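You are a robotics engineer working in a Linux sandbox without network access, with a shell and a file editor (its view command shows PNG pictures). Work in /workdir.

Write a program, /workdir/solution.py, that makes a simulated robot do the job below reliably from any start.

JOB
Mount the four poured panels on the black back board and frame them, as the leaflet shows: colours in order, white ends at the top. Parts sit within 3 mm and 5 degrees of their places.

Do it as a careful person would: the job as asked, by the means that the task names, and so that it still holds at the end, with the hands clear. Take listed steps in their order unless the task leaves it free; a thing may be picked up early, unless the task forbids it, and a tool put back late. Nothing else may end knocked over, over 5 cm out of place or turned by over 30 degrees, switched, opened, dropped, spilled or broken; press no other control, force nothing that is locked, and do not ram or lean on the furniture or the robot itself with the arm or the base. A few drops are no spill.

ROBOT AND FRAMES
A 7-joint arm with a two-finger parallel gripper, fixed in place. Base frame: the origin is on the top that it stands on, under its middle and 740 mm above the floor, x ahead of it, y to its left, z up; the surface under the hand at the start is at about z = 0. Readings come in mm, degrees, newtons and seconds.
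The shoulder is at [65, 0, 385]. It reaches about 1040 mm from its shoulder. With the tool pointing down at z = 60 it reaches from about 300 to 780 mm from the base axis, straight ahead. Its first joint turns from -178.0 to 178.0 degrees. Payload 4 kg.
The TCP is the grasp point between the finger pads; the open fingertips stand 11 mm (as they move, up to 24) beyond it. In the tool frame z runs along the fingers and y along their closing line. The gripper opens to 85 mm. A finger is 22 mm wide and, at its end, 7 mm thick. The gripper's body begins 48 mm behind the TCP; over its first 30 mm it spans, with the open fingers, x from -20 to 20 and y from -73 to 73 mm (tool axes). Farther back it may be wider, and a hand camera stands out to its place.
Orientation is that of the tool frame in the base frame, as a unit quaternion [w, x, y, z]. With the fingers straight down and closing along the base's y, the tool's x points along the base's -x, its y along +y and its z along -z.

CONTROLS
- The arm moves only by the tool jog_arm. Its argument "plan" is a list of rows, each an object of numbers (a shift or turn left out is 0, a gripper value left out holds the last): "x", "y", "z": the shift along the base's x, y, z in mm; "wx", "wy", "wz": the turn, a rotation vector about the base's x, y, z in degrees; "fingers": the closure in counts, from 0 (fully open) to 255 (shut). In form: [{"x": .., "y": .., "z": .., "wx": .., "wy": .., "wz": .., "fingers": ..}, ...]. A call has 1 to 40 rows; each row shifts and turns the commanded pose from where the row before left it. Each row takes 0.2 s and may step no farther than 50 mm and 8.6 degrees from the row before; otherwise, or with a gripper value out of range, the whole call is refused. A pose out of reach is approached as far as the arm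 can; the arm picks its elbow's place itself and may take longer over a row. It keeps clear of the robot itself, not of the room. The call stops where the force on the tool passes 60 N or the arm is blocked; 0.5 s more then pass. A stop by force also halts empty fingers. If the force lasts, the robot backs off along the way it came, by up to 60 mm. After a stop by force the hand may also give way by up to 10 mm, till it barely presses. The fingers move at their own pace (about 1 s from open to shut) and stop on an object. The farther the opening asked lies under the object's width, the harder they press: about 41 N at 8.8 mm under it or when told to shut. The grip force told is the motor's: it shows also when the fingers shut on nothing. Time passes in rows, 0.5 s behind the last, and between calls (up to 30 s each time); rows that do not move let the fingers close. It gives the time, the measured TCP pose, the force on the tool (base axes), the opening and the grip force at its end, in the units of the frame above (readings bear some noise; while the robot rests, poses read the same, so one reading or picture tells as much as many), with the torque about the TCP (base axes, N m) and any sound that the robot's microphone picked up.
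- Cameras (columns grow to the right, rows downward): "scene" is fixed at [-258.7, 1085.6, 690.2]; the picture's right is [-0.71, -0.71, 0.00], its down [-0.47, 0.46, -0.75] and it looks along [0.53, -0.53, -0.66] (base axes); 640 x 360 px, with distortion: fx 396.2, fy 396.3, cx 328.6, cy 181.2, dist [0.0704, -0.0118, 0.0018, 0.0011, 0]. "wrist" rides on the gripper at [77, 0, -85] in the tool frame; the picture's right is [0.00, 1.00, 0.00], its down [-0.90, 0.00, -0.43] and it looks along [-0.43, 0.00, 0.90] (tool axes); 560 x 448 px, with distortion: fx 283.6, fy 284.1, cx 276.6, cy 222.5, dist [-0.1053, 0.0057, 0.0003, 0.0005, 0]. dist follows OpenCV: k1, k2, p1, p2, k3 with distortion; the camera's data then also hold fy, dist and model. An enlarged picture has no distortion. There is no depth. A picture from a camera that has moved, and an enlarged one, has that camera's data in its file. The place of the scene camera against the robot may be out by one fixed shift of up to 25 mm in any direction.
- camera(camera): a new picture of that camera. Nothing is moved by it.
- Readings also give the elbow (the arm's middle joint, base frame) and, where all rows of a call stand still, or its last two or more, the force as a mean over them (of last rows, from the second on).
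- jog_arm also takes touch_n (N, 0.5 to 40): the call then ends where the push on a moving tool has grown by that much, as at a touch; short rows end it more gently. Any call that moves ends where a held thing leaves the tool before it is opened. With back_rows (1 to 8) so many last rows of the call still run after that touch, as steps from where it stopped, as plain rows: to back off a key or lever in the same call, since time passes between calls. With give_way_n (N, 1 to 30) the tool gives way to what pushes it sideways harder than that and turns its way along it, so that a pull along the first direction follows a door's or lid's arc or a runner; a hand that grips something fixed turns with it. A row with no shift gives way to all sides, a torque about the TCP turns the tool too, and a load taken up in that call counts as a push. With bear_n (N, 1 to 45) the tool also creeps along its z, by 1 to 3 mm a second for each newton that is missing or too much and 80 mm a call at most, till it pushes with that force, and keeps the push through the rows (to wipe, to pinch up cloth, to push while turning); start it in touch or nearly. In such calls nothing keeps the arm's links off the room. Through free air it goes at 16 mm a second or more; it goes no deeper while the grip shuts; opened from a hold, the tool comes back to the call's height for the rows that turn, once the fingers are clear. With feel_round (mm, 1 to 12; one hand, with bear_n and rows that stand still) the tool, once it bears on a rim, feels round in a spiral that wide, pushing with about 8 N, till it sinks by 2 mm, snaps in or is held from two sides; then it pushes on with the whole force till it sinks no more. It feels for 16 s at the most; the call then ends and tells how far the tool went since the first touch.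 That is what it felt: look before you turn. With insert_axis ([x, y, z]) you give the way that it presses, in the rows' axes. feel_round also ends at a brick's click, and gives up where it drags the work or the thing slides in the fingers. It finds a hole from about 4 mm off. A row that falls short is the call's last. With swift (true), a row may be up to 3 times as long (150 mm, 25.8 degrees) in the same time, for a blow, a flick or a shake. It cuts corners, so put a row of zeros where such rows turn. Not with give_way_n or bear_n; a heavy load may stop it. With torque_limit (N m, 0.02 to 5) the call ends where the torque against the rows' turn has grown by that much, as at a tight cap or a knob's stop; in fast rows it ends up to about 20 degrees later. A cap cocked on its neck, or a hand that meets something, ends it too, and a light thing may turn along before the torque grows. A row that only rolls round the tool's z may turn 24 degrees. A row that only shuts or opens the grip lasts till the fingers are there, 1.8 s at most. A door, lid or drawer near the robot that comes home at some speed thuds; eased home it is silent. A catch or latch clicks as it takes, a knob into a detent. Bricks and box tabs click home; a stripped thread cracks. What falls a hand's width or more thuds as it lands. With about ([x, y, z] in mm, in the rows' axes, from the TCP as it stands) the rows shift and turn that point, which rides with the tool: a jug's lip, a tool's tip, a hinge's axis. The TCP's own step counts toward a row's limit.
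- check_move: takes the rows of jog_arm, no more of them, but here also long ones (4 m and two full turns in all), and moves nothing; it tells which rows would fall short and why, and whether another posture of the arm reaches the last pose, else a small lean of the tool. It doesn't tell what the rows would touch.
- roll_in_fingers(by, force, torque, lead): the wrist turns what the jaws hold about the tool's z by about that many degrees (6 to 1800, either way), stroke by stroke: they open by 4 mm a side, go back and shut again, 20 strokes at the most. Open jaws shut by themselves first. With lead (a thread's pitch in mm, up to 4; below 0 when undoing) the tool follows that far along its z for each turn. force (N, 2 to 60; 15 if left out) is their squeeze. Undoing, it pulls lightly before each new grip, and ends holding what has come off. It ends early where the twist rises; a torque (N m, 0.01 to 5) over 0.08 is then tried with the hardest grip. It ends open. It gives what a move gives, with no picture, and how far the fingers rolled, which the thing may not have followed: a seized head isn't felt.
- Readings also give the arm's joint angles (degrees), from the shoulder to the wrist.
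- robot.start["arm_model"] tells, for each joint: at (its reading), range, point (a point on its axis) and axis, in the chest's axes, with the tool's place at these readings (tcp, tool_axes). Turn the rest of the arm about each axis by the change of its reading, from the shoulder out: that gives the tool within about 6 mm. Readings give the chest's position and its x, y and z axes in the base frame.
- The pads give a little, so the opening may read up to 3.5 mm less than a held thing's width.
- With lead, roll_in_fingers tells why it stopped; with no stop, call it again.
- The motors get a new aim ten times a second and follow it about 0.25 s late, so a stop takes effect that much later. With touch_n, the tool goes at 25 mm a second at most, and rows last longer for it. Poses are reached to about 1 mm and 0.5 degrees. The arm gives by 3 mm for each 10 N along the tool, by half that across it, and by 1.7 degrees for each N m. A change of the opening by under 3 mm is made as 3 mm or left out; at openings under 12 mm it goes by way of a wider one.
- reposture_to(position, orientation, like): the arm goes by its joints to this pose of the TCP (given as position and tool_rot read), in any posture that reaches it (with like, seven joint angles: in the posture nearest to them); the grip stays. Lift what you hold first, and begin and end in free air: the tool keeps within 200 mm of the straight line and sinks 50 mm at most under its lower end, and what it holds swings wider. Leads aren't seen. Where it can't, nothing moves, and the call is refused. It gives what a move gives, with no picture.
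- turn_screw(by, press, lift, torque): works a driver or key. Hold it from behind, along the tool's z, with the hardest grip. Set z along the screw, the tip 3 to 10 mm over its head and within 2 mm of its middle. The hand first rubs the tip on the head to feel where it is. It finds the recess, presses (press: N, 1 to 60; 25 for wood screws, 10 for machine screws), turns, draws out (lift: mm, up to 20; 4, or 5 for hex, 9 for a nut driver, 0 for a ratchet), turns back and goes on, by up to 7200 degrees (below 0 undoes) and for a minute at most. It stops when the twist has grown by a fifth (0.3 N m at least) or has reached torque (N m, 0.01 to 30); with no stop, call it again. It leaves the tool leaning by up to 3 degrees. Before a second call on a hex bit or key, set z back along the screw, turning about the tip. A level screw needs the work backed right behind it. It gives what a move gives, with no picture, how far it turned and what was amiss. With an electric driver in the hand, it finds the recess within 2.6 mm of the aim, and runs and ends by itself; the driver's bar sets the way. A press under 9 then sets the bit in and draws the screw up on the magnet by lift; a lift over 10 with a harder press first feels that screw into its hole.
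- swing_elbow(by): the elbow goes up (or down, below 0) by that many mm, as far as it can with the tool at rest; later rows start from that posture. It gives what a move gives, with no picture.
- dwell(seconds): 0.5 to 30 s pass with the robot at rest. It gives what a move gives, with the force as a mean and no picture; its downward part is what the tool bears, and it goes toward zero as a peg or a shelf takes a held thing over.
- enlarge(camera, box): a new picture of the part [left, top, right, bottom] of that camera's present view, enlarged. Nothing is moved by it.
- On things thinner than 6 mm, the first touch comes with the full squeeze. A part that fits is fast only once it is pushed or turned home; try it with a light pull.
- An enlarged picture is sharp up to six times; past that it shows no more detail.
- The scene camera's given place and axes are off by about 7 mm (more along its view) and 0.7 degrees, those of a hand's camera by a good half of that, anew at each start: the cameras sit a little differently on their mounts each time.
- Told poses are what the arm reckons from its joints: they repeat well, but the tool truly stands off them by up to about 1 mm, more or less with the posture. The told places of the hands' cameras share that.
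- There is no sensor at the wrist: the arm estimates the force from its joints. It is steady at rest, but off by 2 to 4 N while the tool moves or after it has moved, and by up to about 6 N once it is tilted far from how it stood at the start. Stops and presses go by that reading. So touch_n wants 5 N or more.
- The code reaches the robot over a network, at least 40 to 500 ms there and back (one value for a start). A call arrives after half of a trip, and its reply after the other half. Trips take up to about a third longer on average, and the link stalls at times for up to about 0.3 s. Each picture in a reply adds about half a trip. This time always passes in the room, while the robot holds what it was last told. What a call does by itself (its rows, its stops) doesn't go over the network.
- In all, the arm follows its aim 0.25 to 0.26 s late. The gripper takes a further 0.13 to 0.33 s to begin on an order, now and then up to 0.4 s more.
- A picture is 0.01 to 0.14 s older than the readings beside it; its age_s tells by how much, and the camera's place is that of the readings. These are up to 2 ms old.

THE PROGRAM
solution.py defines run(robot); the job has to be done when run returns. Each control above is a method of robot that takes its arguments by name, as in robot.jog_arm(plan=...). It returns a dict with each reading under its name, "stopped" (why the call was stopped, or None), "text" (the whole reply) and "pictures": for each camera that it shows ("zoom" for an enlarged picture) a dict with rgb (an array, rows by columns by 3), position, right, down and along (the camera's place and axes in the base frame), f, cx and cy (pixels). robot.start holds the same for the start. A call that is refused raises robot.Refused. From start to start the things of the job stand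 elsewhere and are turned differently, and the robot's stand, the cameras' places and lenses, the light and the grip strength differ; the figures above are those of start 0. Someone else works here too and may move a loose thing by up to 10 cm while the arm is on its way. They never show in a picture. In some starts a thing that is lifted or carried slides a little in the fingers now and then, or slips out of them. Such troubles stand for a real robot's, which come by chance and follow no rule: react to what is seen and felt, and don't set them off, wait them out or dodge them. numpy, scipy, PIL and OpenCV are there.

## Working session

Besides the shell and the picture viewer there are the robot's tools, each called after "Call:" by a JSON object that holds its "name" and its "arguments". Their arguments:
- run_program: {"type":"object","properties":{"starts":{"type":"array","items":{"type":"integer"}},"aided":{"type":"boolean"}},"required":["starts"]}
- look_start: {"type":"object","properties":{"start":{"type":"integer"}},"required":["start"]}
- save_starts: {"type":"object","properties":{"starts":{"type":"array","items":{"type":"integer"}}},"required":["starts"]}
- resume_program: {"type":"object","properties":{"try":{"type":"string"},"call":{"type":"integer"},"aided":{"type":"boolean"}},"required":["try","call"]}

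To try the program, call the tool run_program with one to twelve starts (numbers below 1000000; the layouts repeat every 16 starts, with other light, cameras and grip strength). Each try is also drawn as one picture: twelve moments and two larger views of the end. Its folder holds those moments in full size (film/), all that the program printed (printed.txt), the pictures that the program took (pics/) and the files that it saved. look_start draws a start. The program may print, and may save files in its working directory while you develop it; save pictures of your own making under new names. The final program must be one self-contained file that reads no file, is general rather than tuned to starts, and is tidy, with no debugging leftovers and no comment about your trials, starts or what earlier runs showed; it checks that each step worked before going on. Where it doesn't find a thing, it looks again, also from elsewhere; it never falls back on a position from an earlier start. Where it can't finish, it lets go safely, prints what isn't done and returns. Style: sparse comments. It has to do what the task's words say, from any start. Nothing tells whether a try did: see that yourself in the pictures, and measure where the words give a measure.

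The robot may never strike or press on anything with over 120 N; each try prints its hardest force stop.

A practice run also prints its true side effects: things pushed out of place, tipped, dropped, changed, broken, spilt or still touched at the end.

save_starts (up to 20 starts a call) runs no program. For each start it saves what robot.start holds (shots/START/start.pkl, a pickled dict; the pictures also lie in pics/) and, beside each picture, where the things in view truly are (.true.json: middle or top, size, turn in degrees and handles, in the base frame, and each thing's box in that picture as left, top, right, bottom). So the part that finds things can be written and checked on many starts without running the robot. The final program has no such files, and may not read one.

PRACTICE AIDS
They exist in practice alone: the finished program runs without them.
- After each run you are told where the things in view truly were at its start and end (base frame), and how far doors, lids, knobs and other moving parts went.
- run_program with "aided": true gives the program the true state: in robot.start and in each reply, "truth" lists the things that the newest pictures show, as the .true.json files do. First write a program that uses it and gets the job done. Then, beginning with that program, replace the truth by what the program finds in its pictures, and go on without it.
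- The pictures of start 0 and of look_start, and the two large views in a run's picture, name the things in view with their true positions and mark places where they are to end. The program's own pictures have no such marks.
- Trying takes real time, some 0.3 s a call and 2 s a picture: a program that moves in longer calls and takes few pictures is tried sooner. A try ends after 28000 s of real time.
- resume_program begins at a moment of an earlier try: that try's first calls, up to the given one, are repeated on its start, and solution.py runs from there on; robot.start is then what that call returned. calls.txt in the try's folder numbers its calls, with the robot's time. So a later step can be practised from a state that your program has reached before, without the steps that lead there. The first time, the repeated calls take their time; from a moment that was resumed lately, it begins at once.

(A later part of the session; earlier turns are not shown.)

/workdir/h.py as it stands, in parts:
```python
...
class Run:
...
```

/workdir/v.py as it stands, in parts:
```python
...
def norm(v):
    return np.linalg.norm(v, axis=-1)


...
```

```bash
cd /workdir && f(){ grep -v '^locate\|^stock\|camera wrist\|enlarge\|^tray\|^leaflet\|camera scene' runs/013_start$1/log.txt | grep -m1 -B$3 -A$4 "$2" | cut -c1-185; echo; }; f 3 'did not close' 7 0; f 7 'did not close' 7 0; f 14 'met something' 6 8; f 7 '#178' 6 5; python3 - <<'EOF'
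from h import *
import glob
for d in sorted(glob.glob('runs/013_*')+glob.glob('runs/011_*')):
    R=Run(d[5:]); m=re.findall(r'trays \(\[(.*?)\], \[(.*?)\]\)',R.log)[-1]; a,b=[np.array([float(x) for x in t.split()]) for t in m]
    if np.arctan2(a[1],a[0])>np.arctan2(b[1],b[0]): a,b=b,a
    u=(a-b)/norm(a-b); E=np.array([c[2]['elbow'] for c in R.calls if 'elbow' in c[2]])
    print(d[5:],'elbow beyond rail tray centre %.0f'%((E[:,:2]-a)@u).max(),'min room',min(map(int,re.findall(r'travel room (\S+)',R.log))),end=' | ')
EOF
```

```text
   #27 jog 1  t 49.30 [316.2, 675.4, 121.2] F [1.0, -2.0, 0.1] w 56.40 0.00 J [75, 71, 0, 36, 15, 68, 100] Ez 517  
hover [-0.42 -2.01 -0.57 -0.    0.02 -0.13] share 0.87
   #29 jog 4  t 51.20 [312.8, 672.4, 60.2] F [-1.5, -0.4, -1.5] w 56.40 0.00 J [75, 75, 0, 38, 16, 62, 97] Ez 489  
   #30 jog 6 {'touch_n': 8} t 53.10 [313.1, 673.0, 36.6] F [0.6, 0.5, -1.0] w 56.40 0.10 J [75, 77, 0, 37, 16, 61, 97] Ez 473  
at grasp [-0.22  0.43 -0.73  0.    0.03 -0.17]
   #31 jog 1  t 55.10 [313.1, 673.1, 37.0] F [0.7, 0.4, -1.0] w 0.00 32.40 J [75, 77, 0, 37, 16, 61, 97] Ez 473  
   #32 jog 1  t 57.00 [313.0, 673.1, 36.9] F [0.6, 0.2, -1.0] w 56.80 0.00 J [75, 77, 0, 37, 16, 61, 97] Ez 473  
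TROUBLE the fingers did not close on the part

   #110 jog 1  t 147.90 [75.3, 420.6, 118.8] F [0.3, -1.5, -0.3] w 57.40 0.00 J [80, 41, -10, 111, 13, 28, -9] Ez 703  
hover [ 0.02 -0.23  0.4   0.   -0.   -0.02] share 0.85
   #112 jog 4  t 149.50 [74.2, 420.4, 61.3] F [-0.2, -0.2, 0.3] w 57.40 0.10 J [83, 48, -7, 111, 15, 20, -11] Ez 664  
   #113 jog 7 {'touch_n': 8} t 151.40 [74.3, 420.1, 34.3] F [1.4, -2.1, 0.0] w 57.40 0.00 J [84, 52, -5, 111, 15, 17, -12] Ez 644  
at grasp [-0.23  0.23  0.79 -0.24 -0.08  0.21]
   #114 jog 1  t 153.00 [74.1, 420.0, 35.0] F [1.6, -1.5, -1.5] w 0.00 23.40 J [84, 52, -5, 111, 15, 18, -12] Ez 644  
   #115 jog 1  t 154.80 [74.1, 420.0, 35.0] F [1.8, -1.5, -1.5] w 56.60 0.00 J [84, 52, -5, 111, 15, 18, -12] Ez 644  
TROUBLE the fingers did not close on the part

travel room 49 (0.00, 0.00, (0, 1))
   #238 jog 9  t 333.90 [701.4, -119.6, 121.0] F [0.0, 0.2, -1.7] w 84.40 0.10 J [-17, 64, -17, 54, 17, 63, 49] Ez 569  
   #239 jog 1  t 335.60 [701.4, -119.6, 121.0] F [0.1, 0.1, -1.9] w 31.20 0.10 J [-17, 64, -17, 54, 17, 63, 49] Ez 569  
hover [-0.24  0.05  0.3   0.   -0.   -0.08] share 0.79
   #241 jog 4  t 337.20 [701.8, -120.1, 61.9] F [-0.8, 0.2, -0.7] w 31.20 0.00 J [-17, 69, -16, 54, 17, 58, 49] Ez 536  
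   #242 jog 7 {'touch_n': 8} t 338.90 [703.3, -120.5, 53.4] F [-0.1, 0.8, -0.8] w 31.20 0.10 J [-17, 70, -17, 54, 19, 57, 47] Ez 530 stopped in row 5: the force on the tool changed by a
TROUBLE the fingers met something
   #243 jog 3  t 340.20 [702.2, -119.9, 109.8] F [-0.9, 0.7, -1.2] w 31.20 0.10 J [-17, 65, -17, 55, 18, 62, 48] Ez 564  
   #244 jog 1  t 342.00 [702.2, -119.8, 110.0] F [-0.8, 0.7, -1.1] w 84.40 0.10 J [-17, 65, -17, 55, 18, 62, 48] Ez 564  
travel room 53 (0.00, 0.00, (0, 1))
   #245 jog 9  t 344.50 [672.4, -114.4, 211.4] F [-1.7, -0.3, -2.4] w 84.40 0.00 J [-13, 52, -5, 60, 5, 67, -2] Ez 641  
find short grade 0.75 [768.4  -90.78  20.43] yaw -130.4 slope 0.0
holes ()
holes (0.00)
grasp mount (180.00, 0.00, 5.00, 0.00, 0.00, 3.00) opening 30.80 cost 10 slack 3 roll 59 margin 3

   #174 jog 4  t 236.60 [625.0, 448.0, 250.5] F [0.9, -0.3, -2.2] w 85.10 0.20 J [35, 58, -10, 41, 10, 70, -4] Ez 606  
find long grade 0.73 [669.91 493.81  20.75] yaw 88.8 slope 0.0
holes ()
holes (0.00)
grasp mount (180.00, 59.00, -15.00, 0.00, 0.00, 3.00) opening 30.80 cost 32 slack 2 roll -121 margin 2
travel room -38 (0.00, 0.00, (0, 0.55))
   #178 jog 34  t 245.60 [637.9, 440.0, 205.5] F [1.5, -1.2, -0.2] w 85.10 0.00 J [38, 78, 12, 1, -11, 99, -81] Ez 463  {'out of reach, approached as far as the arm can': 'row 12 (row 1
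   #179 jog 1  t 247.20 [637.4, 440.2, 205.6] F [1.2, -2.0, 0.5] w 31.20 0.10 J [37, 79, 12, 1, -11, 99, -81] Ez 463  
hover [ 0.13 -0.64  0.32  0.02 -0.01 -0.13] share 0.75
   #181 jog 9  t 249.70 [670.0, 427.3, 65.6] F [0.2, 0.5, -0.3] w 31.20 0.10 J [31, 76, 8, 35, -23, 62, -111] Ez 481  
   #182 jog 7 {'touch_n': 8} t 251.70 [668.4, 429.2, 39.8] F [1.0, -1.0, -0.1] w 31.20 0.00 J [31, 78, 7, 35, -23, 59, -111] Ez 466  
at grasp [-0.63  0.62 -0.02 -0.09 -0.18 -0.04]

011_start0 elbow beyond rail tray centre -173 min room -21 | 011_start1 elbow beyond rail tray centre -142 min room -26 | 011_start11 elbow beyond rail tray centre -15 min room 6 | 011_start3 elbow beyond rail tray centre 63 min room -4 | 011_start4 elbow beyond rail tray centre 25 min room -37 | 011_start5 elbow beyond rail tray centre -6 min room -5 | 011_start6 elbow beyond rail tray centre -93 min room 3 | 011_start8 elbow beyond rail tray centre -126 min room -23 | 013_start10 elbow beyond rail tray centre 51 min room -56 | 013_start12 elbow beyond rail tray centre 87 min room -30 | 013_start13 elbow beyond rail tray centre -166 min room 1 | 013_start14 elbow beyond rail tray centre -138 min room 3 | 013_start15 elbow beyond rail tray centre 241 min room -59 | 013_start3 elbow beyond rail tray centre 58 min room -11 | 013_start7 elbow beyond rail tray centre -161 min room -38 | 013_start9 elbow beyond rail tray centre -122 min room -11 | 
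```

```bash
cd /workdir; wc -l v.py r.py dev.py; cat build.sh; cat r.py
```

```text
  675 v.py
  792 r.py
   37 dev.py
 1504 total
#!/bin/bash
cd /workdir
if [ "$1" = final ]; then cat v.py r.py | grep -v '#DEV$' > solution.py; else cat v.py r.py dev.py > solution.py; fi
python3 -m py_compile solution.py && wc -l solution.py


# ---------------------------------------------------------------- moving the arm

UPPER_ARM, FOREARM, HAND_LENGTH = 421., 314., 309.5
NEAR, FAR = 275., 703.  # distances from shoulder to wrist at which the arm tracks well
CAMERA = np.array([77., 0., -85.])
# Balls (x, y, z, radius) around the hand, its camera and the wrist.
HAND_BALLS = np.array([[0, 30, 0, 26], [0, -30, 0, 26], [0, 42, -58, 34], [0, -42, -58, 34], [0, 0, -115, 50],
                       [77, 22, -100, 33], [77, -22, -100, 33], [0, 0, -185, 72], [0, 0, -250, 55], [0, 0, -310, 62]])


class Trouble(Exception):
    """A step did not work; the part in question has to be looked for anew."""


def tool_pose(position, turn, lean=(0., 0.)):
    return twist(np.r_[position, lean, 0]) @ pose(yaw=turn, roll=180)


def turn_of(T):
    """The heading that the tool's x would have with its lean taken out."""
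    return np.degrees(np.arctan2(T[1, 0] + T[0, 1], T[0, 0] - T[1, 1]))


def difference(A, B):
    """Shift and turn from pose A to pose B, in the base axes."""
    return np.r_[B[:3, 3] - A[:3, 3], untwist(B @ inv(A))[3:]]


class Arm:
    def __init__(self, robot):
        self.robot = robot
        joints = robot.start['arm_model']['point']
        self.shoulder = np.add(robot.start['chest position'], [*joints[0][:2], joints[1][2]])
        self.read(robot.start)

    def read(self, reply):
        self.tool = np.eye(4)
        self.tool[:3, :3] = Rotation.from_quat(np.roll(reply['tool_rot'], -1)).as_matrix()
        self.tool[:3, 3] = reply['position']
        self.width, self.joints = reply['width'], reply['joint angles']
        return reply['stopped']

    def wrist(self, T):
        return T[:3, 3] - HAND_LENGTH * T[:3, 2] - self.shoulder

    def bearing(self, point):
        return np.degrees(np.arctan2(point[1] - self.shoulder[1], point[0] - self.shoulder[0]))

    def slack(self, T):
        """How far the wrist is inside its good range."""
        stretch = norm(self.wrist(T))
        return min(FAR - stretch, stretch - NEAR)

    def roll(self, T):
        return wrap(turn_of(T) - self.bearing(self.wrist(T) + self.shoulder))

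    def bend(self, T):
        """The wrist's bend below the line of the forearm, with the elbow up."""
        w = self.wrist(T)
        stretch, out = norm(w), w[:2] / norm(w[:2])
        corner = np.arccos(np.clip((stretch ** 2 + FOREARM ** 2 - UPPER_ARM ** 2) / (2 * stretch * FOREARM), -1, 1))
        return np.degrees(np.arcsin(w[2] / stretch) - corner - np.arctan2(T[2, 2], T[:2, 2] @ out))

    def path(self, goal, step, bulge=np.zeros(3), window=(0., 1.)):
        """Poses on the way to a goal; the wrist takes the way round that keeps it off its end stops."""
        start = self.tool
        wound = self.joints[6] + wrap(self.roll(start) - self.joints[6])
        yaw = self.roll(goal) - wound
        yaw += wrap(turn_of(goal) - turn_of(start) - yaw)
        rest = untwist(inv(start) @ pose(yaw=-yaw) @ goal)[3:]
        shift = goal[:3, 3] - start[:3, 3]
        count = int(max((norm(shift) + 2 * norm(bulge)) / step, (abs(yaw) / np.ptp(window) + norm(rest)) / 8)) + 1
        poses = []
        for s in np.arange(1, count + 1) / count:
            T = pose(yaw=yaw * ramp(s, *window)) @ start @ twist(np.r_[0, 0, 0, rest * s])
            T[:3, 3] = start[:3, 3] + shift * s + bulge * min(1, 1.6 * np.sin(np.pi * s))
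            poses.append(T)
        return poses

    def jog(self, rows, **options):
        """Run rows; tell whether a touch ended them."""
        for start in range(0, len(rows), 40):
            stopped = self.read(self.robot.jog_arm(plan=rows[start:start + 40], **options))
            if stopped and 'touch_n' in options and 'as much as was asked' in stopped:
                return True
            if stopped:
                raise Trouble(stopped)
        return False

    def follow(self, poses, step, **options):
        rows = []
        for A, B in zip([self.tool, *poses], poses):
            d = difference(A, B)
            count = int(max(norm(d[:3]) / min(49, 1.5 * step), norm(d[3:]) / 8.5)) + 1
            rows += [dict(zip(('x', 'y', 'z', 'wx', 'wy', 'wz'), map(float, d / count)))] * count
        return self.jog(rows + [{}], **options)

    def glide(self, goal, step=25., **options):
        return self.follow(self.path(goal, step), step, **options)

    def lift(self, by, step=20.):
        self.glide(shifted(self.tool, (0, 0, by)), step)

    def open_to(self, width):
        self.jog([{'fingers': int(np.clip(round((85.2 - width) / .335), 0, 255))}])


# ---------------------------------------------------------------- the job

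Part = namedtuple('Part', 'kind pose')
Grasp = namedtuple('Grasp', 'hold opening purpose')  # `hold` is the tool's pose on the part

# In the leaflet's order. The board's y points to the top of the picture.
SLOTS = [Part(kind, pose(x, 0, BOARD_THICK + 8, 90)) for kind, x in zip(COLOURS, (-84, -28, 28, 84))]
SLOTS += [Part('long', pose(yaw=yaw) @ pose(0, 87, BOARD_THICK + 11)) for yaw in (0, 180)]
SLOTS += [Part('short', pose(yaw=yaw) @ pose(0, 127, BOARD_THICK + 11)) for yaw in (90, -90)]
PEG_LENGTH = PEG_TOP - BOARD_THICK
TIP_OVER = 65.  # a rail that is set down rolled this far settles on its next face


def corners(kind, T):
    return apply(T, SOLIDS[kind].corners)


def overlap(a, b):
    return min(SOLIDS[p.kind].distance(p.pose, q.pose[:3, 3]) for p, q in ((a, b), (b, a))) < 1


def seated(kind, T, place):
    """Whether a part's holes are down over the pegs of this place."""
    miss = holes(kind, T) - holes(kind, place)
    return norm(miss[:, :2]).max() < 4.5 and miss[:, 2].max() < 4


def pad_axis(grip):
    """Which of a held part's axes runs from pad to pad."""
    return 1 + np.argmax(abs(grip[1, 1:3]))


def squared(grip, width):
    """The grip once the pads have turned and centred the part."""
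    across = grip[:3, pad_axis(grip)]
    axis = np.cross(across, [0, np.sign(across[1]), 0])
    pads = pose(z=finger_reach(width) - 6)
    T = pads @ twist(np.r_[0, 0, 0, np.degrees(axis / np.sinc(np.arcsin(norm(axis)) / np.pi))]) @ inv(pads) @ grip
    return shifted(T, (0, -T[1, 3], 0))


def locate_board(view, centre, radius, cell=4., rise=.01):
    """The pose of the board-like thing whose outline fits best, or None."""
    fits = [fit(solid_model(BOARD, outline_only=True), guess, [view], [20, 20, rise, .01, .01, 10], (8, 5, 3, 2, 1))
            for guess in spot_board(view, centre, radius, cell) if norm(guess[:2, 3]) > 280]
    T, evidence = best_fit(fits) if fits else (None, None)
    log('locate_board', [(U[:2, 3], round(heading(U)), round(share(e), 2)) for U, e in fits][:2])  #DEV
    return level(T) if share(evidence) > .5 else None


def board_grey(view, board):
    points = apply(board, grid(range(-110, 111, 10), range(-70, 71, 10), [BOARD_THICK]))
    points = points[view.sees(points)]
    return tuple(view.grey + np.median(view.tones(points)[1:], axis=1)) if len(points) else view.grey


class Job:
    def __init__(self, robot):
        self.robot, self.arm = robot, Arm(robot)
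        self.optics = {camera: (np.eye(4), (0., 0.)) for camera in ('scene', 'wrist')}  # mount and colour cast
        self.board, self.leaflet, self.trays = None, None, []
        self.loose = []  # poses in the base frame
        self.mounted = []  # poses on the board
        self.held, self.first_grip = None, None  # poses in the tool frame
        self.failed_grasps = []
        self.last_seen, self.board_lost = None, False

    # ------------------------------------------------------------ pictures

    def view(self, camera='wrist', box=None):
        if box is None:
            picture = self.robot.camera(camera=camera)['pictures'][camera]
        else:
            picture = self.robot.enlarge(camera=camera, box=box)['pictures']['zoom']
        hand = [(solid, self.arm.tool) for solid in hand_solids(round(self.arm.width))]
        return View(picture, *self.optics[camera], hand)

    def look_at(self, point, distance, roll=0., aside=0.):
        """Bring the wrist camera over a point, leaning the hand no more than the reach asks."""
        bearing = self.arm.bearing(point)
        options = []
        for turn, lean, nearer in grid([roll, 0], range(0, 51, 5), [0, 40, 80]):
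            T = tool_pose(np.zeros(3), bearing + turn, -lean * pose(yaw=bearing)[:2, 1])
            T[:3, 3] = point - T[:3, :3] @ (CAMERA + [0, aside, 0] + (distance - nearer) * np.array([-.17, 0, .985]))
            cost = abs(turn - roll) + lean + nearer / 2 + 5 * max(0, -self.margin(T)) + 5 * max(0, 100 - T[2, 3])
            options.append((cost, T))
        self.travel(min(options, key=first)[1])
        return self.view()

    # ------------------------------------------------------------ keeping clear

    def on_board(self):
        return [Part(kind, self.board @ place) for kind, place in self.mounted]

    def in_hand(self):
        return Part(self.held.kind, self.arm.tool @ self.held.pose)

    def bodies(self):
        return [(SOLIDS[kind], T) for kind, T in self.on_board() + self.loose]

    def margin(self, T, load=None):
        """How much room a tool pose leaves to the leaflet and to the end of the reach."""
        room = [self.arm.slack(T)]
        if self.leaflet is not None:
            room.append((LEAFLET.distance(self.leaflet, apply(T, HAND_BALLS[:, :3])) - HAND_BALLS[:, 3]).min() - 18)
            if load:
                room.append(LEAFLET.distance(self.leaflet, corners(load.kind, T @ load.pose)).min() - 25)
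        return min(room)

    def clearance(self, points):
        """The points' least distance from the table and from all that lies on it."""
        things = self.bodies() + [(TRAY, T) for T in self.trays] + [(BOARD, self.board)]
        if BOARD.distance(self.board, points).min() < 20:
            things += [(PEG, self.board @ pose(*at)) for at in PEGS]
        return min(points[:, 2].min(), *(solid.distance(T, points).min() for solid, T in things))

    def travel(self, goal):
        """Go to a pose by the shortest way that keeps the hand and its load off the leaflet."""
        step = 28. if self.held else 40.
        away = np.zeros(3) if self.leaflet is None else self.leaflet[:3, 0]
        wanted = min(0, self.margin(self.arm.tool, self.held), self.margin(goal, self.held)) - 8
        detours = sorted(grid([0, 35, 70, 120], [0, 60, 130, 220]), key=lambda d: d @ [1, 3 if self.held else .6])
        best = None
        for (out, rise), window in itertools.product(detours, ((0, 1), (0, .55), (.45, 1))):
            poses = self.arm.path(goal, step, out * away + [0, 0, rise], window)
            room = min(self.margin(T, self.held) for T in poses)
            if best is None or room > min(best[0] + 3, wanted):
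                best = room, poses
                how = out, rise, window  #DEV
            if room > wanted:
                break
        log('travel room %.0f' % best[0], how)  #DEV
        self.arm.follow(best[1], step)

    def carrying_height(self):
        return max([PEG_TOP] + [corners(*part)[:, 2].max() for part in self.on_board() + self.loose]) + 10

    def rise(self, height):
        if self.arm.tool[2, 3] < height - 5:
            goal = shifted(self.arm.tool, (0, 0, height - self.arm.tool[2, 3]))
            inward = -pose(yaw=self.arm.bearing(goal[:3, 3]))[:3, 0]
            self.arm.glide(shifted(goal, inward * max(0, norm(self.arm.wrist(goal)) - FAR - 10) * 1.3), 35.)

    # ------------------------------------------------------------ the board and its surroundings

    def get_bearings(self):
        """Find the board, calibrate the cameras on it and note where the trays and the leaflet stand."""
        scene = self.view('scene')
        self.rise(310)
        for bearing in (None, 45, 10, 80, -25, 115, -60):
            if bearing is None:
                guess = locate_board(scene, (400, 330), 520, 5.)
            else:
                point = self.arm.shoulder * [1, 1, 0] + 520 * pose(yaw=bearing)[:3, 0]
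                guess = locate_board(self.look_at(point, 440), point, 300, rise=10)
                scene = self.view('scene')
            if guess is not None:
                self.board = guess
                self.read_scene(scene)
                if self.calibrate():
                    break
        else:
            raise Trouble('the back board was not found')
        self.read_scene(scene)
        if self.leaflet is None or len(self.trays) < 2:
            self.read_scene(self.view('scene'))
        # The board has no mark: its top is the far side for someone who reads the leaflet.
        ahead = self.board[:2, 3] - scene.eye[:2]
        ahead = ahead / norm(ahead) - (0 if self.leaflet is None else self.leaflet[:2, 0])
        if self.board[:2, 1] @ ahead < 0:
            self.board = self.board @ pose(yaw=180)
        log('board', self.board[:2, 3], heading(self.board), 'mount', untwist(self.optics['wrist'][0]), 'grey', self.optics['wrist'][1])  #DEV

    def read_scene(self, scene):
        seen = locate_board(scene, self.board[:2, 3], 220, 5.)
        if seen is not None and norm(self.board[:2, 3] - seen[:2, 3]) < 50:
            scene.set_mount(inv(scene.told) @ shifted(scene.pose, self.board[:3, 3] - seen[:3, 3]))
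        scene.grey = board_grey(scene, self.board)
        self.optics['scene'] = inv(scene.told) @ scene.pose, scene.grey
        leaflet = spot_leaflet(scene, self.board)
        self.leaflet = self.leaflet if leaflet is None else leaflet
        self.trays = max(spot_trays(scene, self.board[:2, 3], 560), self.trays, key=len)
        log('trays', [T[:2, 3] for T in self.trays])  #DEV

    def calibrate(self):
        """Work out the wrist camera's true mount from views of the board; tell whether they agree."""
        side = np.sign(self.arm.joints[6]) or 1
        self.optics['wrist'] = np.eye(4), (0., 0.)
        views, fits, error = [], [], 0.
        for distance, roll, aside in ((380, 100, 0), (360, 0, 120), (360, 0, -120), (290, -90, 0), (250, 0, 0)):
            view = self.look_at(self.board[:3, 3], distance, roll * side, aside)
            seen = locate_board(view, self.board[:2, 3], 280, 3., rise=10)
            if seen is None and not views:
                return False
            guesses = [self.board] * bool(views) + ([] if seen is None else [self.same_way_up(seen)])
            view = self.view(box=view.box(np.vstack([apply(T, BOARD.corners) for T in guesses]), 12))
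            T, evidence = best_fit(
                fit(board_model(), shifted(guess, (0, 0, z)), [view], [10, 10, 10, 2, 2, 3], (5, 3, 2, 1, .5, .3))
                for guess in guesses for z in (0, -8, 8))
            log('cal view', share(evidence), untwist(inv(self.board) @ T))  #DEV
< truncated lines 319-501 >
... 'cost %.0f slack %.0f roll %.0f margin %.0f' % (cost, self.arm.slack(tool), self.arm.roll(tool), self.margin(tool)))  #DEV
                        return Grasp(hold, opening, purpose)
        raise Trouble('no grasp reaches the part')

    def pick(self, part, view, grasp):
        """Take up a part that was found in this view."""
        kind, T = part
        closing = (T @ grasp.hold)[:3, 1]
        up = np.array([0, 0, 1.]) - closing[2] * closing
        self.travel(shifted(T @ grasp.hold, 85 * up))
        self.arm.open_to(grasp.opening)
        views = [self.view()] + [view] * (not lies_flat(T))
        T, evidence = fit(solid_model(SOLIDS[kind], self.bodies()), T, views, leeway_of(T, lies_flat(T)), FINE)
        log('hover', untwist(inv(part.pose) @ T), 'share %.2f' % (evidence is not None and share(evidence, evidence['view'] == 0)))  #DEV
        if evidence is None or share(evidence, evidence['view'] == 0) < .42:
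            raise Trouble('the part has been moved')
        goal = T @ grasp.hold
        self.arm.glide(shifted(goal, 26 * up))
        blocked = self.arm.glide(goal, 5., touch_n=8)
        if not blocked and norm(difference(self.arm.tool, goal)) > 2:
            blocked = self.arm.glide(goal, 3., touch_n=8)
        if blocked:
            raise Trouble('the fingers met something')
        log('at grasp', untwist(inv(goal) @ self.arm.tool))  #DEV
        self.arm.open_to(0)
        width = section(kind, T)[0]
        if not width - 4 < self.arm.width < (grasp.opening - 3 if grasp.purpose == 'bring nearer' else width + 2.5):
            self.arm.open_to(grasp.opening)
            raise Trouble('the fingers did not close on the part')
        self.first_grip = squared(inv(self.arm.tool) @ T, width)
        self.held = Part(kind, self.first_grip)
        self.arm.lift(max(15, self.carrying_height() - corners(kind, T)[:, 2].min()), 10.)
        self.check_hold(self.view())

    def check_hold(self, view):
        """Measure how the part sits in the fingers, in which it may have slid; tell whether it was seen."""
        kind, grip = self.held
        tool, pads = self.arm.tool, pose(z=finger_reach(self.arm.width) - 6)

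        def attempt(guess, prior, leeway):
            T, evidence = fit(solid_model(SOLIDS[kind]), tool @ guess, [view], rolled(leeway, pad_axis(grip) - 1),
                              FINE, tool @ prior)
            return end_to_end(evidence), inv(tool) @ T

        value, steady = attempt(grip, self.first_grip, (4, 1.5, .4, .1, .1, 1))
        best = value + .06, steady
        for x, z, pitch in grid([0, -8, 8, -16, 16, -26, 26, -38, 38], [0, 4], [0, -5, 5, -12, 12]):
            if best[0] > .8:
                break
            guess = pose(z=z) @ pads @ pose(pitch=pitch) @ inv(pads) @ grip @ pose(x)
            best = max(best, attempt(guess, guess, (6, 1.5, 3, .1, 4, 1.5)), key=first)
        log('hold %.2f' % best[0], 'steady' if best[1] is steady else 'SLID %.2f' % value, untwist(inv(grip) @ best[1]), 'from first', untwist(inv(self.first_grip) @ best[1]))  #DEV
        if best[0] > .6:
            self.held = Part(kind, best[1])
            if best[1] is not steady:
                self.first_grip = best[1]
        view.blockers.append((SOLIDS[kind], self.in_hand().pose))
        return best[0] > .6

    # ------------------------------------------------------------ putting down

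    def set_down(self):
        """Lay the held part on a free spot of a tray where the upright hand reaches it."""
        kind, now = self.in_hand()
        lying = pose(z=TRAY_TOP + section(kind, now)[1] / 2, roll=90 * quarter_turns(now))
        options = []
        for tray in self.trays:
            for x, y, yaw in grid(range(-140, 141, 20), range(-100, 101, 20), range(0, 360, 15)):
                on_tray = pose(x, y, 0, yaw) @ lying
                overhang = (abs(corners(kind, on_tray)[:, :2]) - [150, 110]).max()
                if overhang < (0 if kind in COLOURS else 25):
                    T = tray @ on_tray
                    cost = .05 * norm(T[:3, 3] - now[:3, 3]) + .1 * abs(wrap(heading(T) - heading(now)))
                    cost += .3 * max(0, overhang) + max(0, 25 - self.arm.slack(tool_pose(T[:3, 3] + [0, 0, 16], 0)))
                    options.append((cost, T))
        self.bring_over(options, lambda tool: self.clearance(apply(tool, hand_skin(round(self.arm.width)))) > 0)
        self.lower()

    def turn_over(self):
        """Set the held part down rolled, with the fingers beyond a tray's edge, so that it settles on its next face."""
        def hand_is_free(tool):
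            skin = hand_skin(round(self.arm.width + 8))
            return all(self.clearance(apply(shifted(tool, back * way_out(tool)), skin)) > -2 for back in (0, 20, 40))

        def way_out(tool):
            return -tool[:3, 2] * [1, 1, 0] / norm(tool[:2, 2])

        kind, now = self.in_hand()
        turns = quarter_turns(now)
        leaning = pose(roll=90 * turns + (-TIP_OVER if turns == 1 else TIP_OVER))
        gripped = inv(self.held.pose)[0, 3]
        leaning = pose(-gripped, 0, TRAY_TOP - corners(kind, leaning)[:, 2].min()) @ leaning
        options = []
        for tray, yaw in itertools.product(self.trays, range(0, 360, 90)):
            depth, breadth = (120, 160) if yaw % 180 else (160, 120)
            for along in range(25 - breadth, breadth - 20, 15):
                T = tray @ pose(yaw=yaw) @ pose(depth + 20, along, 0, 0 if gripped > 0 else 180) @ leaning
                wrist = self.arm.wrist(T @ inv(self.held.pose)) + self.arm.shoulder
                options.append((.05 * norm(wrist - self.board[:3, 3]), T))
        self.bring_over(options, hand_is_free)
        self.arm.lift(TRAY_TOP + 6 - corners(*self.in_hand())[:, 2].min(), 10.)
        self.arm.glide(shifted(self.arm.tool, (0, 0, TRAY_TOP - 1 - corners(*self.in_hand())[:, 2].min())), 1.5, touch_n=6)
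        self.let_go(self.arm.width + 8, 40 * way_out(self.arm.tool))

    def bring_over(self, options, hand_is_free):
        """Carry the held part over the cheapest of these (cost, pose) places that has room for it and the hand."""
        def total(option):
            tool = option[1] @ inv(grip)
            bend = self.arm.bend(tool)
            return option[0] + max(0, 25 - bend, bend - 95) + max(0, abs(self.arm.roll(tool)) - 115)

        kind, grip = self.held
        for cost, T in sorted(options, key=total):
            tool, skin = T @ inv(grip), apply(T, SOLIDS[kind].skin)
            others = self.bodies() + [(BOARD, self.board)]
            if (self.margin(tool, self.held) > 0 and all(solid.distance(U, skin).min() > 22 for solid, U in others)
                    and hand_is_free(tool)):
                log('set_down cost %.0f' % total((cost, T)), T[:3, 3], heading(T), 'bend %.0f roll %.0f' % (self.arm.bend(tool), self.arm.roll(tool)))  #DEV
                self.travel(shifted(tool, (0, 0, self.carrying_height() + 5 - TRAY_TOP)))
                self.check_hold(self.view())
                return
        raise Trouble('there is no free spot for the part')

    def lower(self):
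        """Lower the held part until it rests on something, and let go."""
        kind, T = self.in_hand()
        free = self.clearance(apply(T, SOLIDS[kind].skin))
        if free > 8:
            self.arm.lift(6 - free, 10.)
        self.arm.glide(shifted(self.arm.tool, (0, 0, -corners(*self.in_hand())[:, 2].min() - 3)), 2., touch_n=6)
        self.let_go(self.arm.width + 14)

    def let_go(self, opening, way_out=None):
        part, self.held = self.in_hand(), None
        self.loose.append(part)
        self.last_seen = part.pose[:3, 3]
        self.arm.open_to(opening)
        if way_out is not None:
            self.arm.glide(shifted(self.arm.tool, way_out), 4.)
        self.rise(110)

    def free_hand(self):
        """Put down whatever the hand still holds, and get clear."""
        for put_down in (self.set_down, self.lower):
            if self.held:
                with suppress(Trouble):
                    self.arm.open_to(0)
                    if self.arm.width > 8:
                        self.arm.lift(max(0, self.carrying_height() - corners(*self.in_hand())[:, 2].min()), 8.)
                        put_down()
        if self.held:
            self.let_go(self.arm.width + 14)
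        self.rise(110)
        if self.arm.width < 80:
            self.arm.open_to(85)

    # ------------------------------------------------------------ mounting

    def sight(self):
        """Measure the held part and the board in one picture."""
        view = self.view()
        if not self.check_hold(view):
            raise Trouble('the part has shifted in the fingers')
        return self.fit_board(view)

    def line_up(self, slot, dx, dy):
        """Bring the holes just over their pegs."""
        for _ in range(5):
            goal = self.sight() @ slot.pose @ pose(dx, dy, PEG_LENGTH + 3.5)
            miss = holes(slot.kind, goal) - holes(*self.in_hand())
            log('miss', miss.ravel())  #DEV
            if norm(miss[:, :2]).max() < .5 and abs(miss[:, 2]).max() < 1.3:
                return
            self.arm.glide(goal @ inv(self.held.pose), 8.)

    def height_over(self, slot):
        return (inv(self.board @ slot.pose) @ self.in_hand().pose)[2, 3]

    def mount_part(self, slot):
        def over(out, up):
            return self.board @ slot.pose @ pose(0, out, up) @ inv(self.held.pose)

        self.travel(over(0 if slot.kind in COLOURS else 22, self.carrying_height() - BOARD_THICK))
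        self.sight()
        out = 2 if slot.kind == 'short' else 0  # past the mitres of the long rails
        self.arm.glide(over(out, self.height_over(slot)))
        self.arm.glide(over(out, PEG_LENGTH + 3.5), 5., touch_n=8)
        for dx, dy in ((0, 0), (0, 0), (1.2, 0), (-1.2, 0), (0, 1), (0, -1), (2.3, 0), (-2.3, 0)):
            self.line_up(slot, dx, dy)
            for force in (6, 9):
                if self.height_over(slot) > 3:
                    self.arm.glide(shifted(self.arm.tool, (0, 0, -self.height_over(slot) - 4)), 1.5, touch_n=force)
                    log('push', force, 'height %.1f' % self.height_over(slot))  #DEV
            if self.height_over(slot) < 4:
                break
            self.arm.lift(PEG_LENGTH + 4.5 - self.height_over(slot), 4.)
        else:
            raise Trouble('the part does not go onto its pegs')
        self.held = None
        self.mounted.append(slot)
        self.arm.open_to(self.arm.width + 6)
        self.free_hand()

    def inspect(self, slots):
        """Look at mounted parts from two sides; those that do not sit on their pegs count as loose again."""
        middle = np.mean([slot.pose[:3, 3] for slot in slots], 0)
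        views, boards = [], []
        for side in (-1, 1):
            point = apply(self.board, middle * .6 + side * np.array([45, 45, 0]))
            views.append(self.look_at(point, 270 if len(slots) == 1 else 320))
            boards.append(self.fit_board(views[-1]))
        for view, seen in zip(views, boards):
            view.set_mount(inv(view.told) @ self.board @ inv(seen) @ view.pose)
        for slot in slots:
            rest = [part for part in self.mounted if part is not slot]
            place = self.board @ slot.pose
            model = solid_model(SOLIDS[slot.kind], [(SOLIDS[kind], self.board @ T) for kind, T in rest])
            tilt = np.degrees(PEG_LENGTH / 2 / HOLE_X[slot.kind])
            fits = [fit(model, place @ pose(z=z, pitch=pitch), views, (3, 3, 3, 1, 2, 2), FINE)
                    for z, pitch in ((0, 0), (PEG_LENGTH / 2, tilt), (PEG_LENGTH / 2, -tilt), (PEG_LENGTH, 0))]
            T, evidence = max(fits, key=lambda f: share(f[1]) + .04 * (f is fits[0]))
            log('inspect', slot.kind, untwist(inv(place) @ T), 'error %.1f' % norm(holes(slot.kind, T) - holes(slot.kind, place)).max(), [share(e) for _, e in fits], 'colour %.2f' % colour_share(slot.kind, T, views))  #DEV
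            if share(evidence) < .5 or not seated(slot.kind, T, place):
                self.mounted = rest
                self.loose.append(Part(slot.kind, T))

    # ------------------------------------------------------------ the whole

    def is_mounted(self, slot):
        return any(part is slot for part in self.mounted)

    def fetch(self, slot):
        """Take a part of the slot's kind one step on: nearer, upright or onto its pegs."""
        part, view = self.find(slot.kind)
        if seated(slot.kind, part.pose, self.board @ slot.pose):
            self.mounted.append(slot)
            return
        self.leaflet = spot_leaflet(self.view('scene'), self.board, self.leaflet)
        try:
            grasp = self.plan_grasp(part, slot)
            self.failed_grasps.append(part.pose @ grasp.hold)
            self.pick(part, view, grasp)
        finally:
            if not self.held:
                self.loose.append(part)
        self.failed_grasps.pop()
        if grasp.purpose == 'mount':
            self.mount_part(slot)
        elif grasp.purpose == 'turn over':
            self.turn_over()
        else:
            self.set_down()

    def keep_trying(self, step, tries):
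        """Repeat a step until it tells that it has worked."""
        reason = 'a part does not stay on its pegs'
        for _ in range(tries):
            try:
                self.free_hand()
                if self.board_lost:
                    self.find_board_again()
                if step():
                    return
            except (Trouble, self.robot.Refused) as trouble:
                log('TROUBLE', trouble)  #DEV
                reason = trouble
        raise Trouble(reason)

    def fill(self, slot):
        if not self.is_mounted(slot):
            self.fetch(slot)
        if self.is_mounted(slot):
            self.inspect([slot])
        return self.is_mounted(slot)

    def work(self):
        self.keep_trying(lambda: self.get_bearings() or True, 2)
        for tray in sorted(self.trays, key=lambda T: self.arm.bearing(T[:3, 3])):
            self.keep_trying(lambda: self.survey(tray[:3, 3]) or True, 2)
        for _ in range(3):
            for slot in SLOTS:
                if not self.is_mounted(slot):
                    log('=====', slot.kind)  #DEV
                    self.keep_trying(lambda: self.fill(slot), 12)
            self.keep_trying(lambda: self.inspect(SLOTS) or True, 3)
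            if len(self.mounted) == len(SLOTS):
                return


def run(robot):
    job = Job(robot)
    try:
        job.work()
    except Trouble as trouble:
        print('Stopped:', trouble)
    with suppress(Trouble, robot.Refused):
        job.free_hand()
        job.rise(200)
    undone = [slot.kind + (' panel' if slot.kind in COLOURS else ' rail') for slot in SLOTS if not job.is_mounted(slot)]
    print('Not mounted: ' + ', '.join(undone) if undone else 'All four panels are mounted and framed.')
whys = {}  #DEV
```

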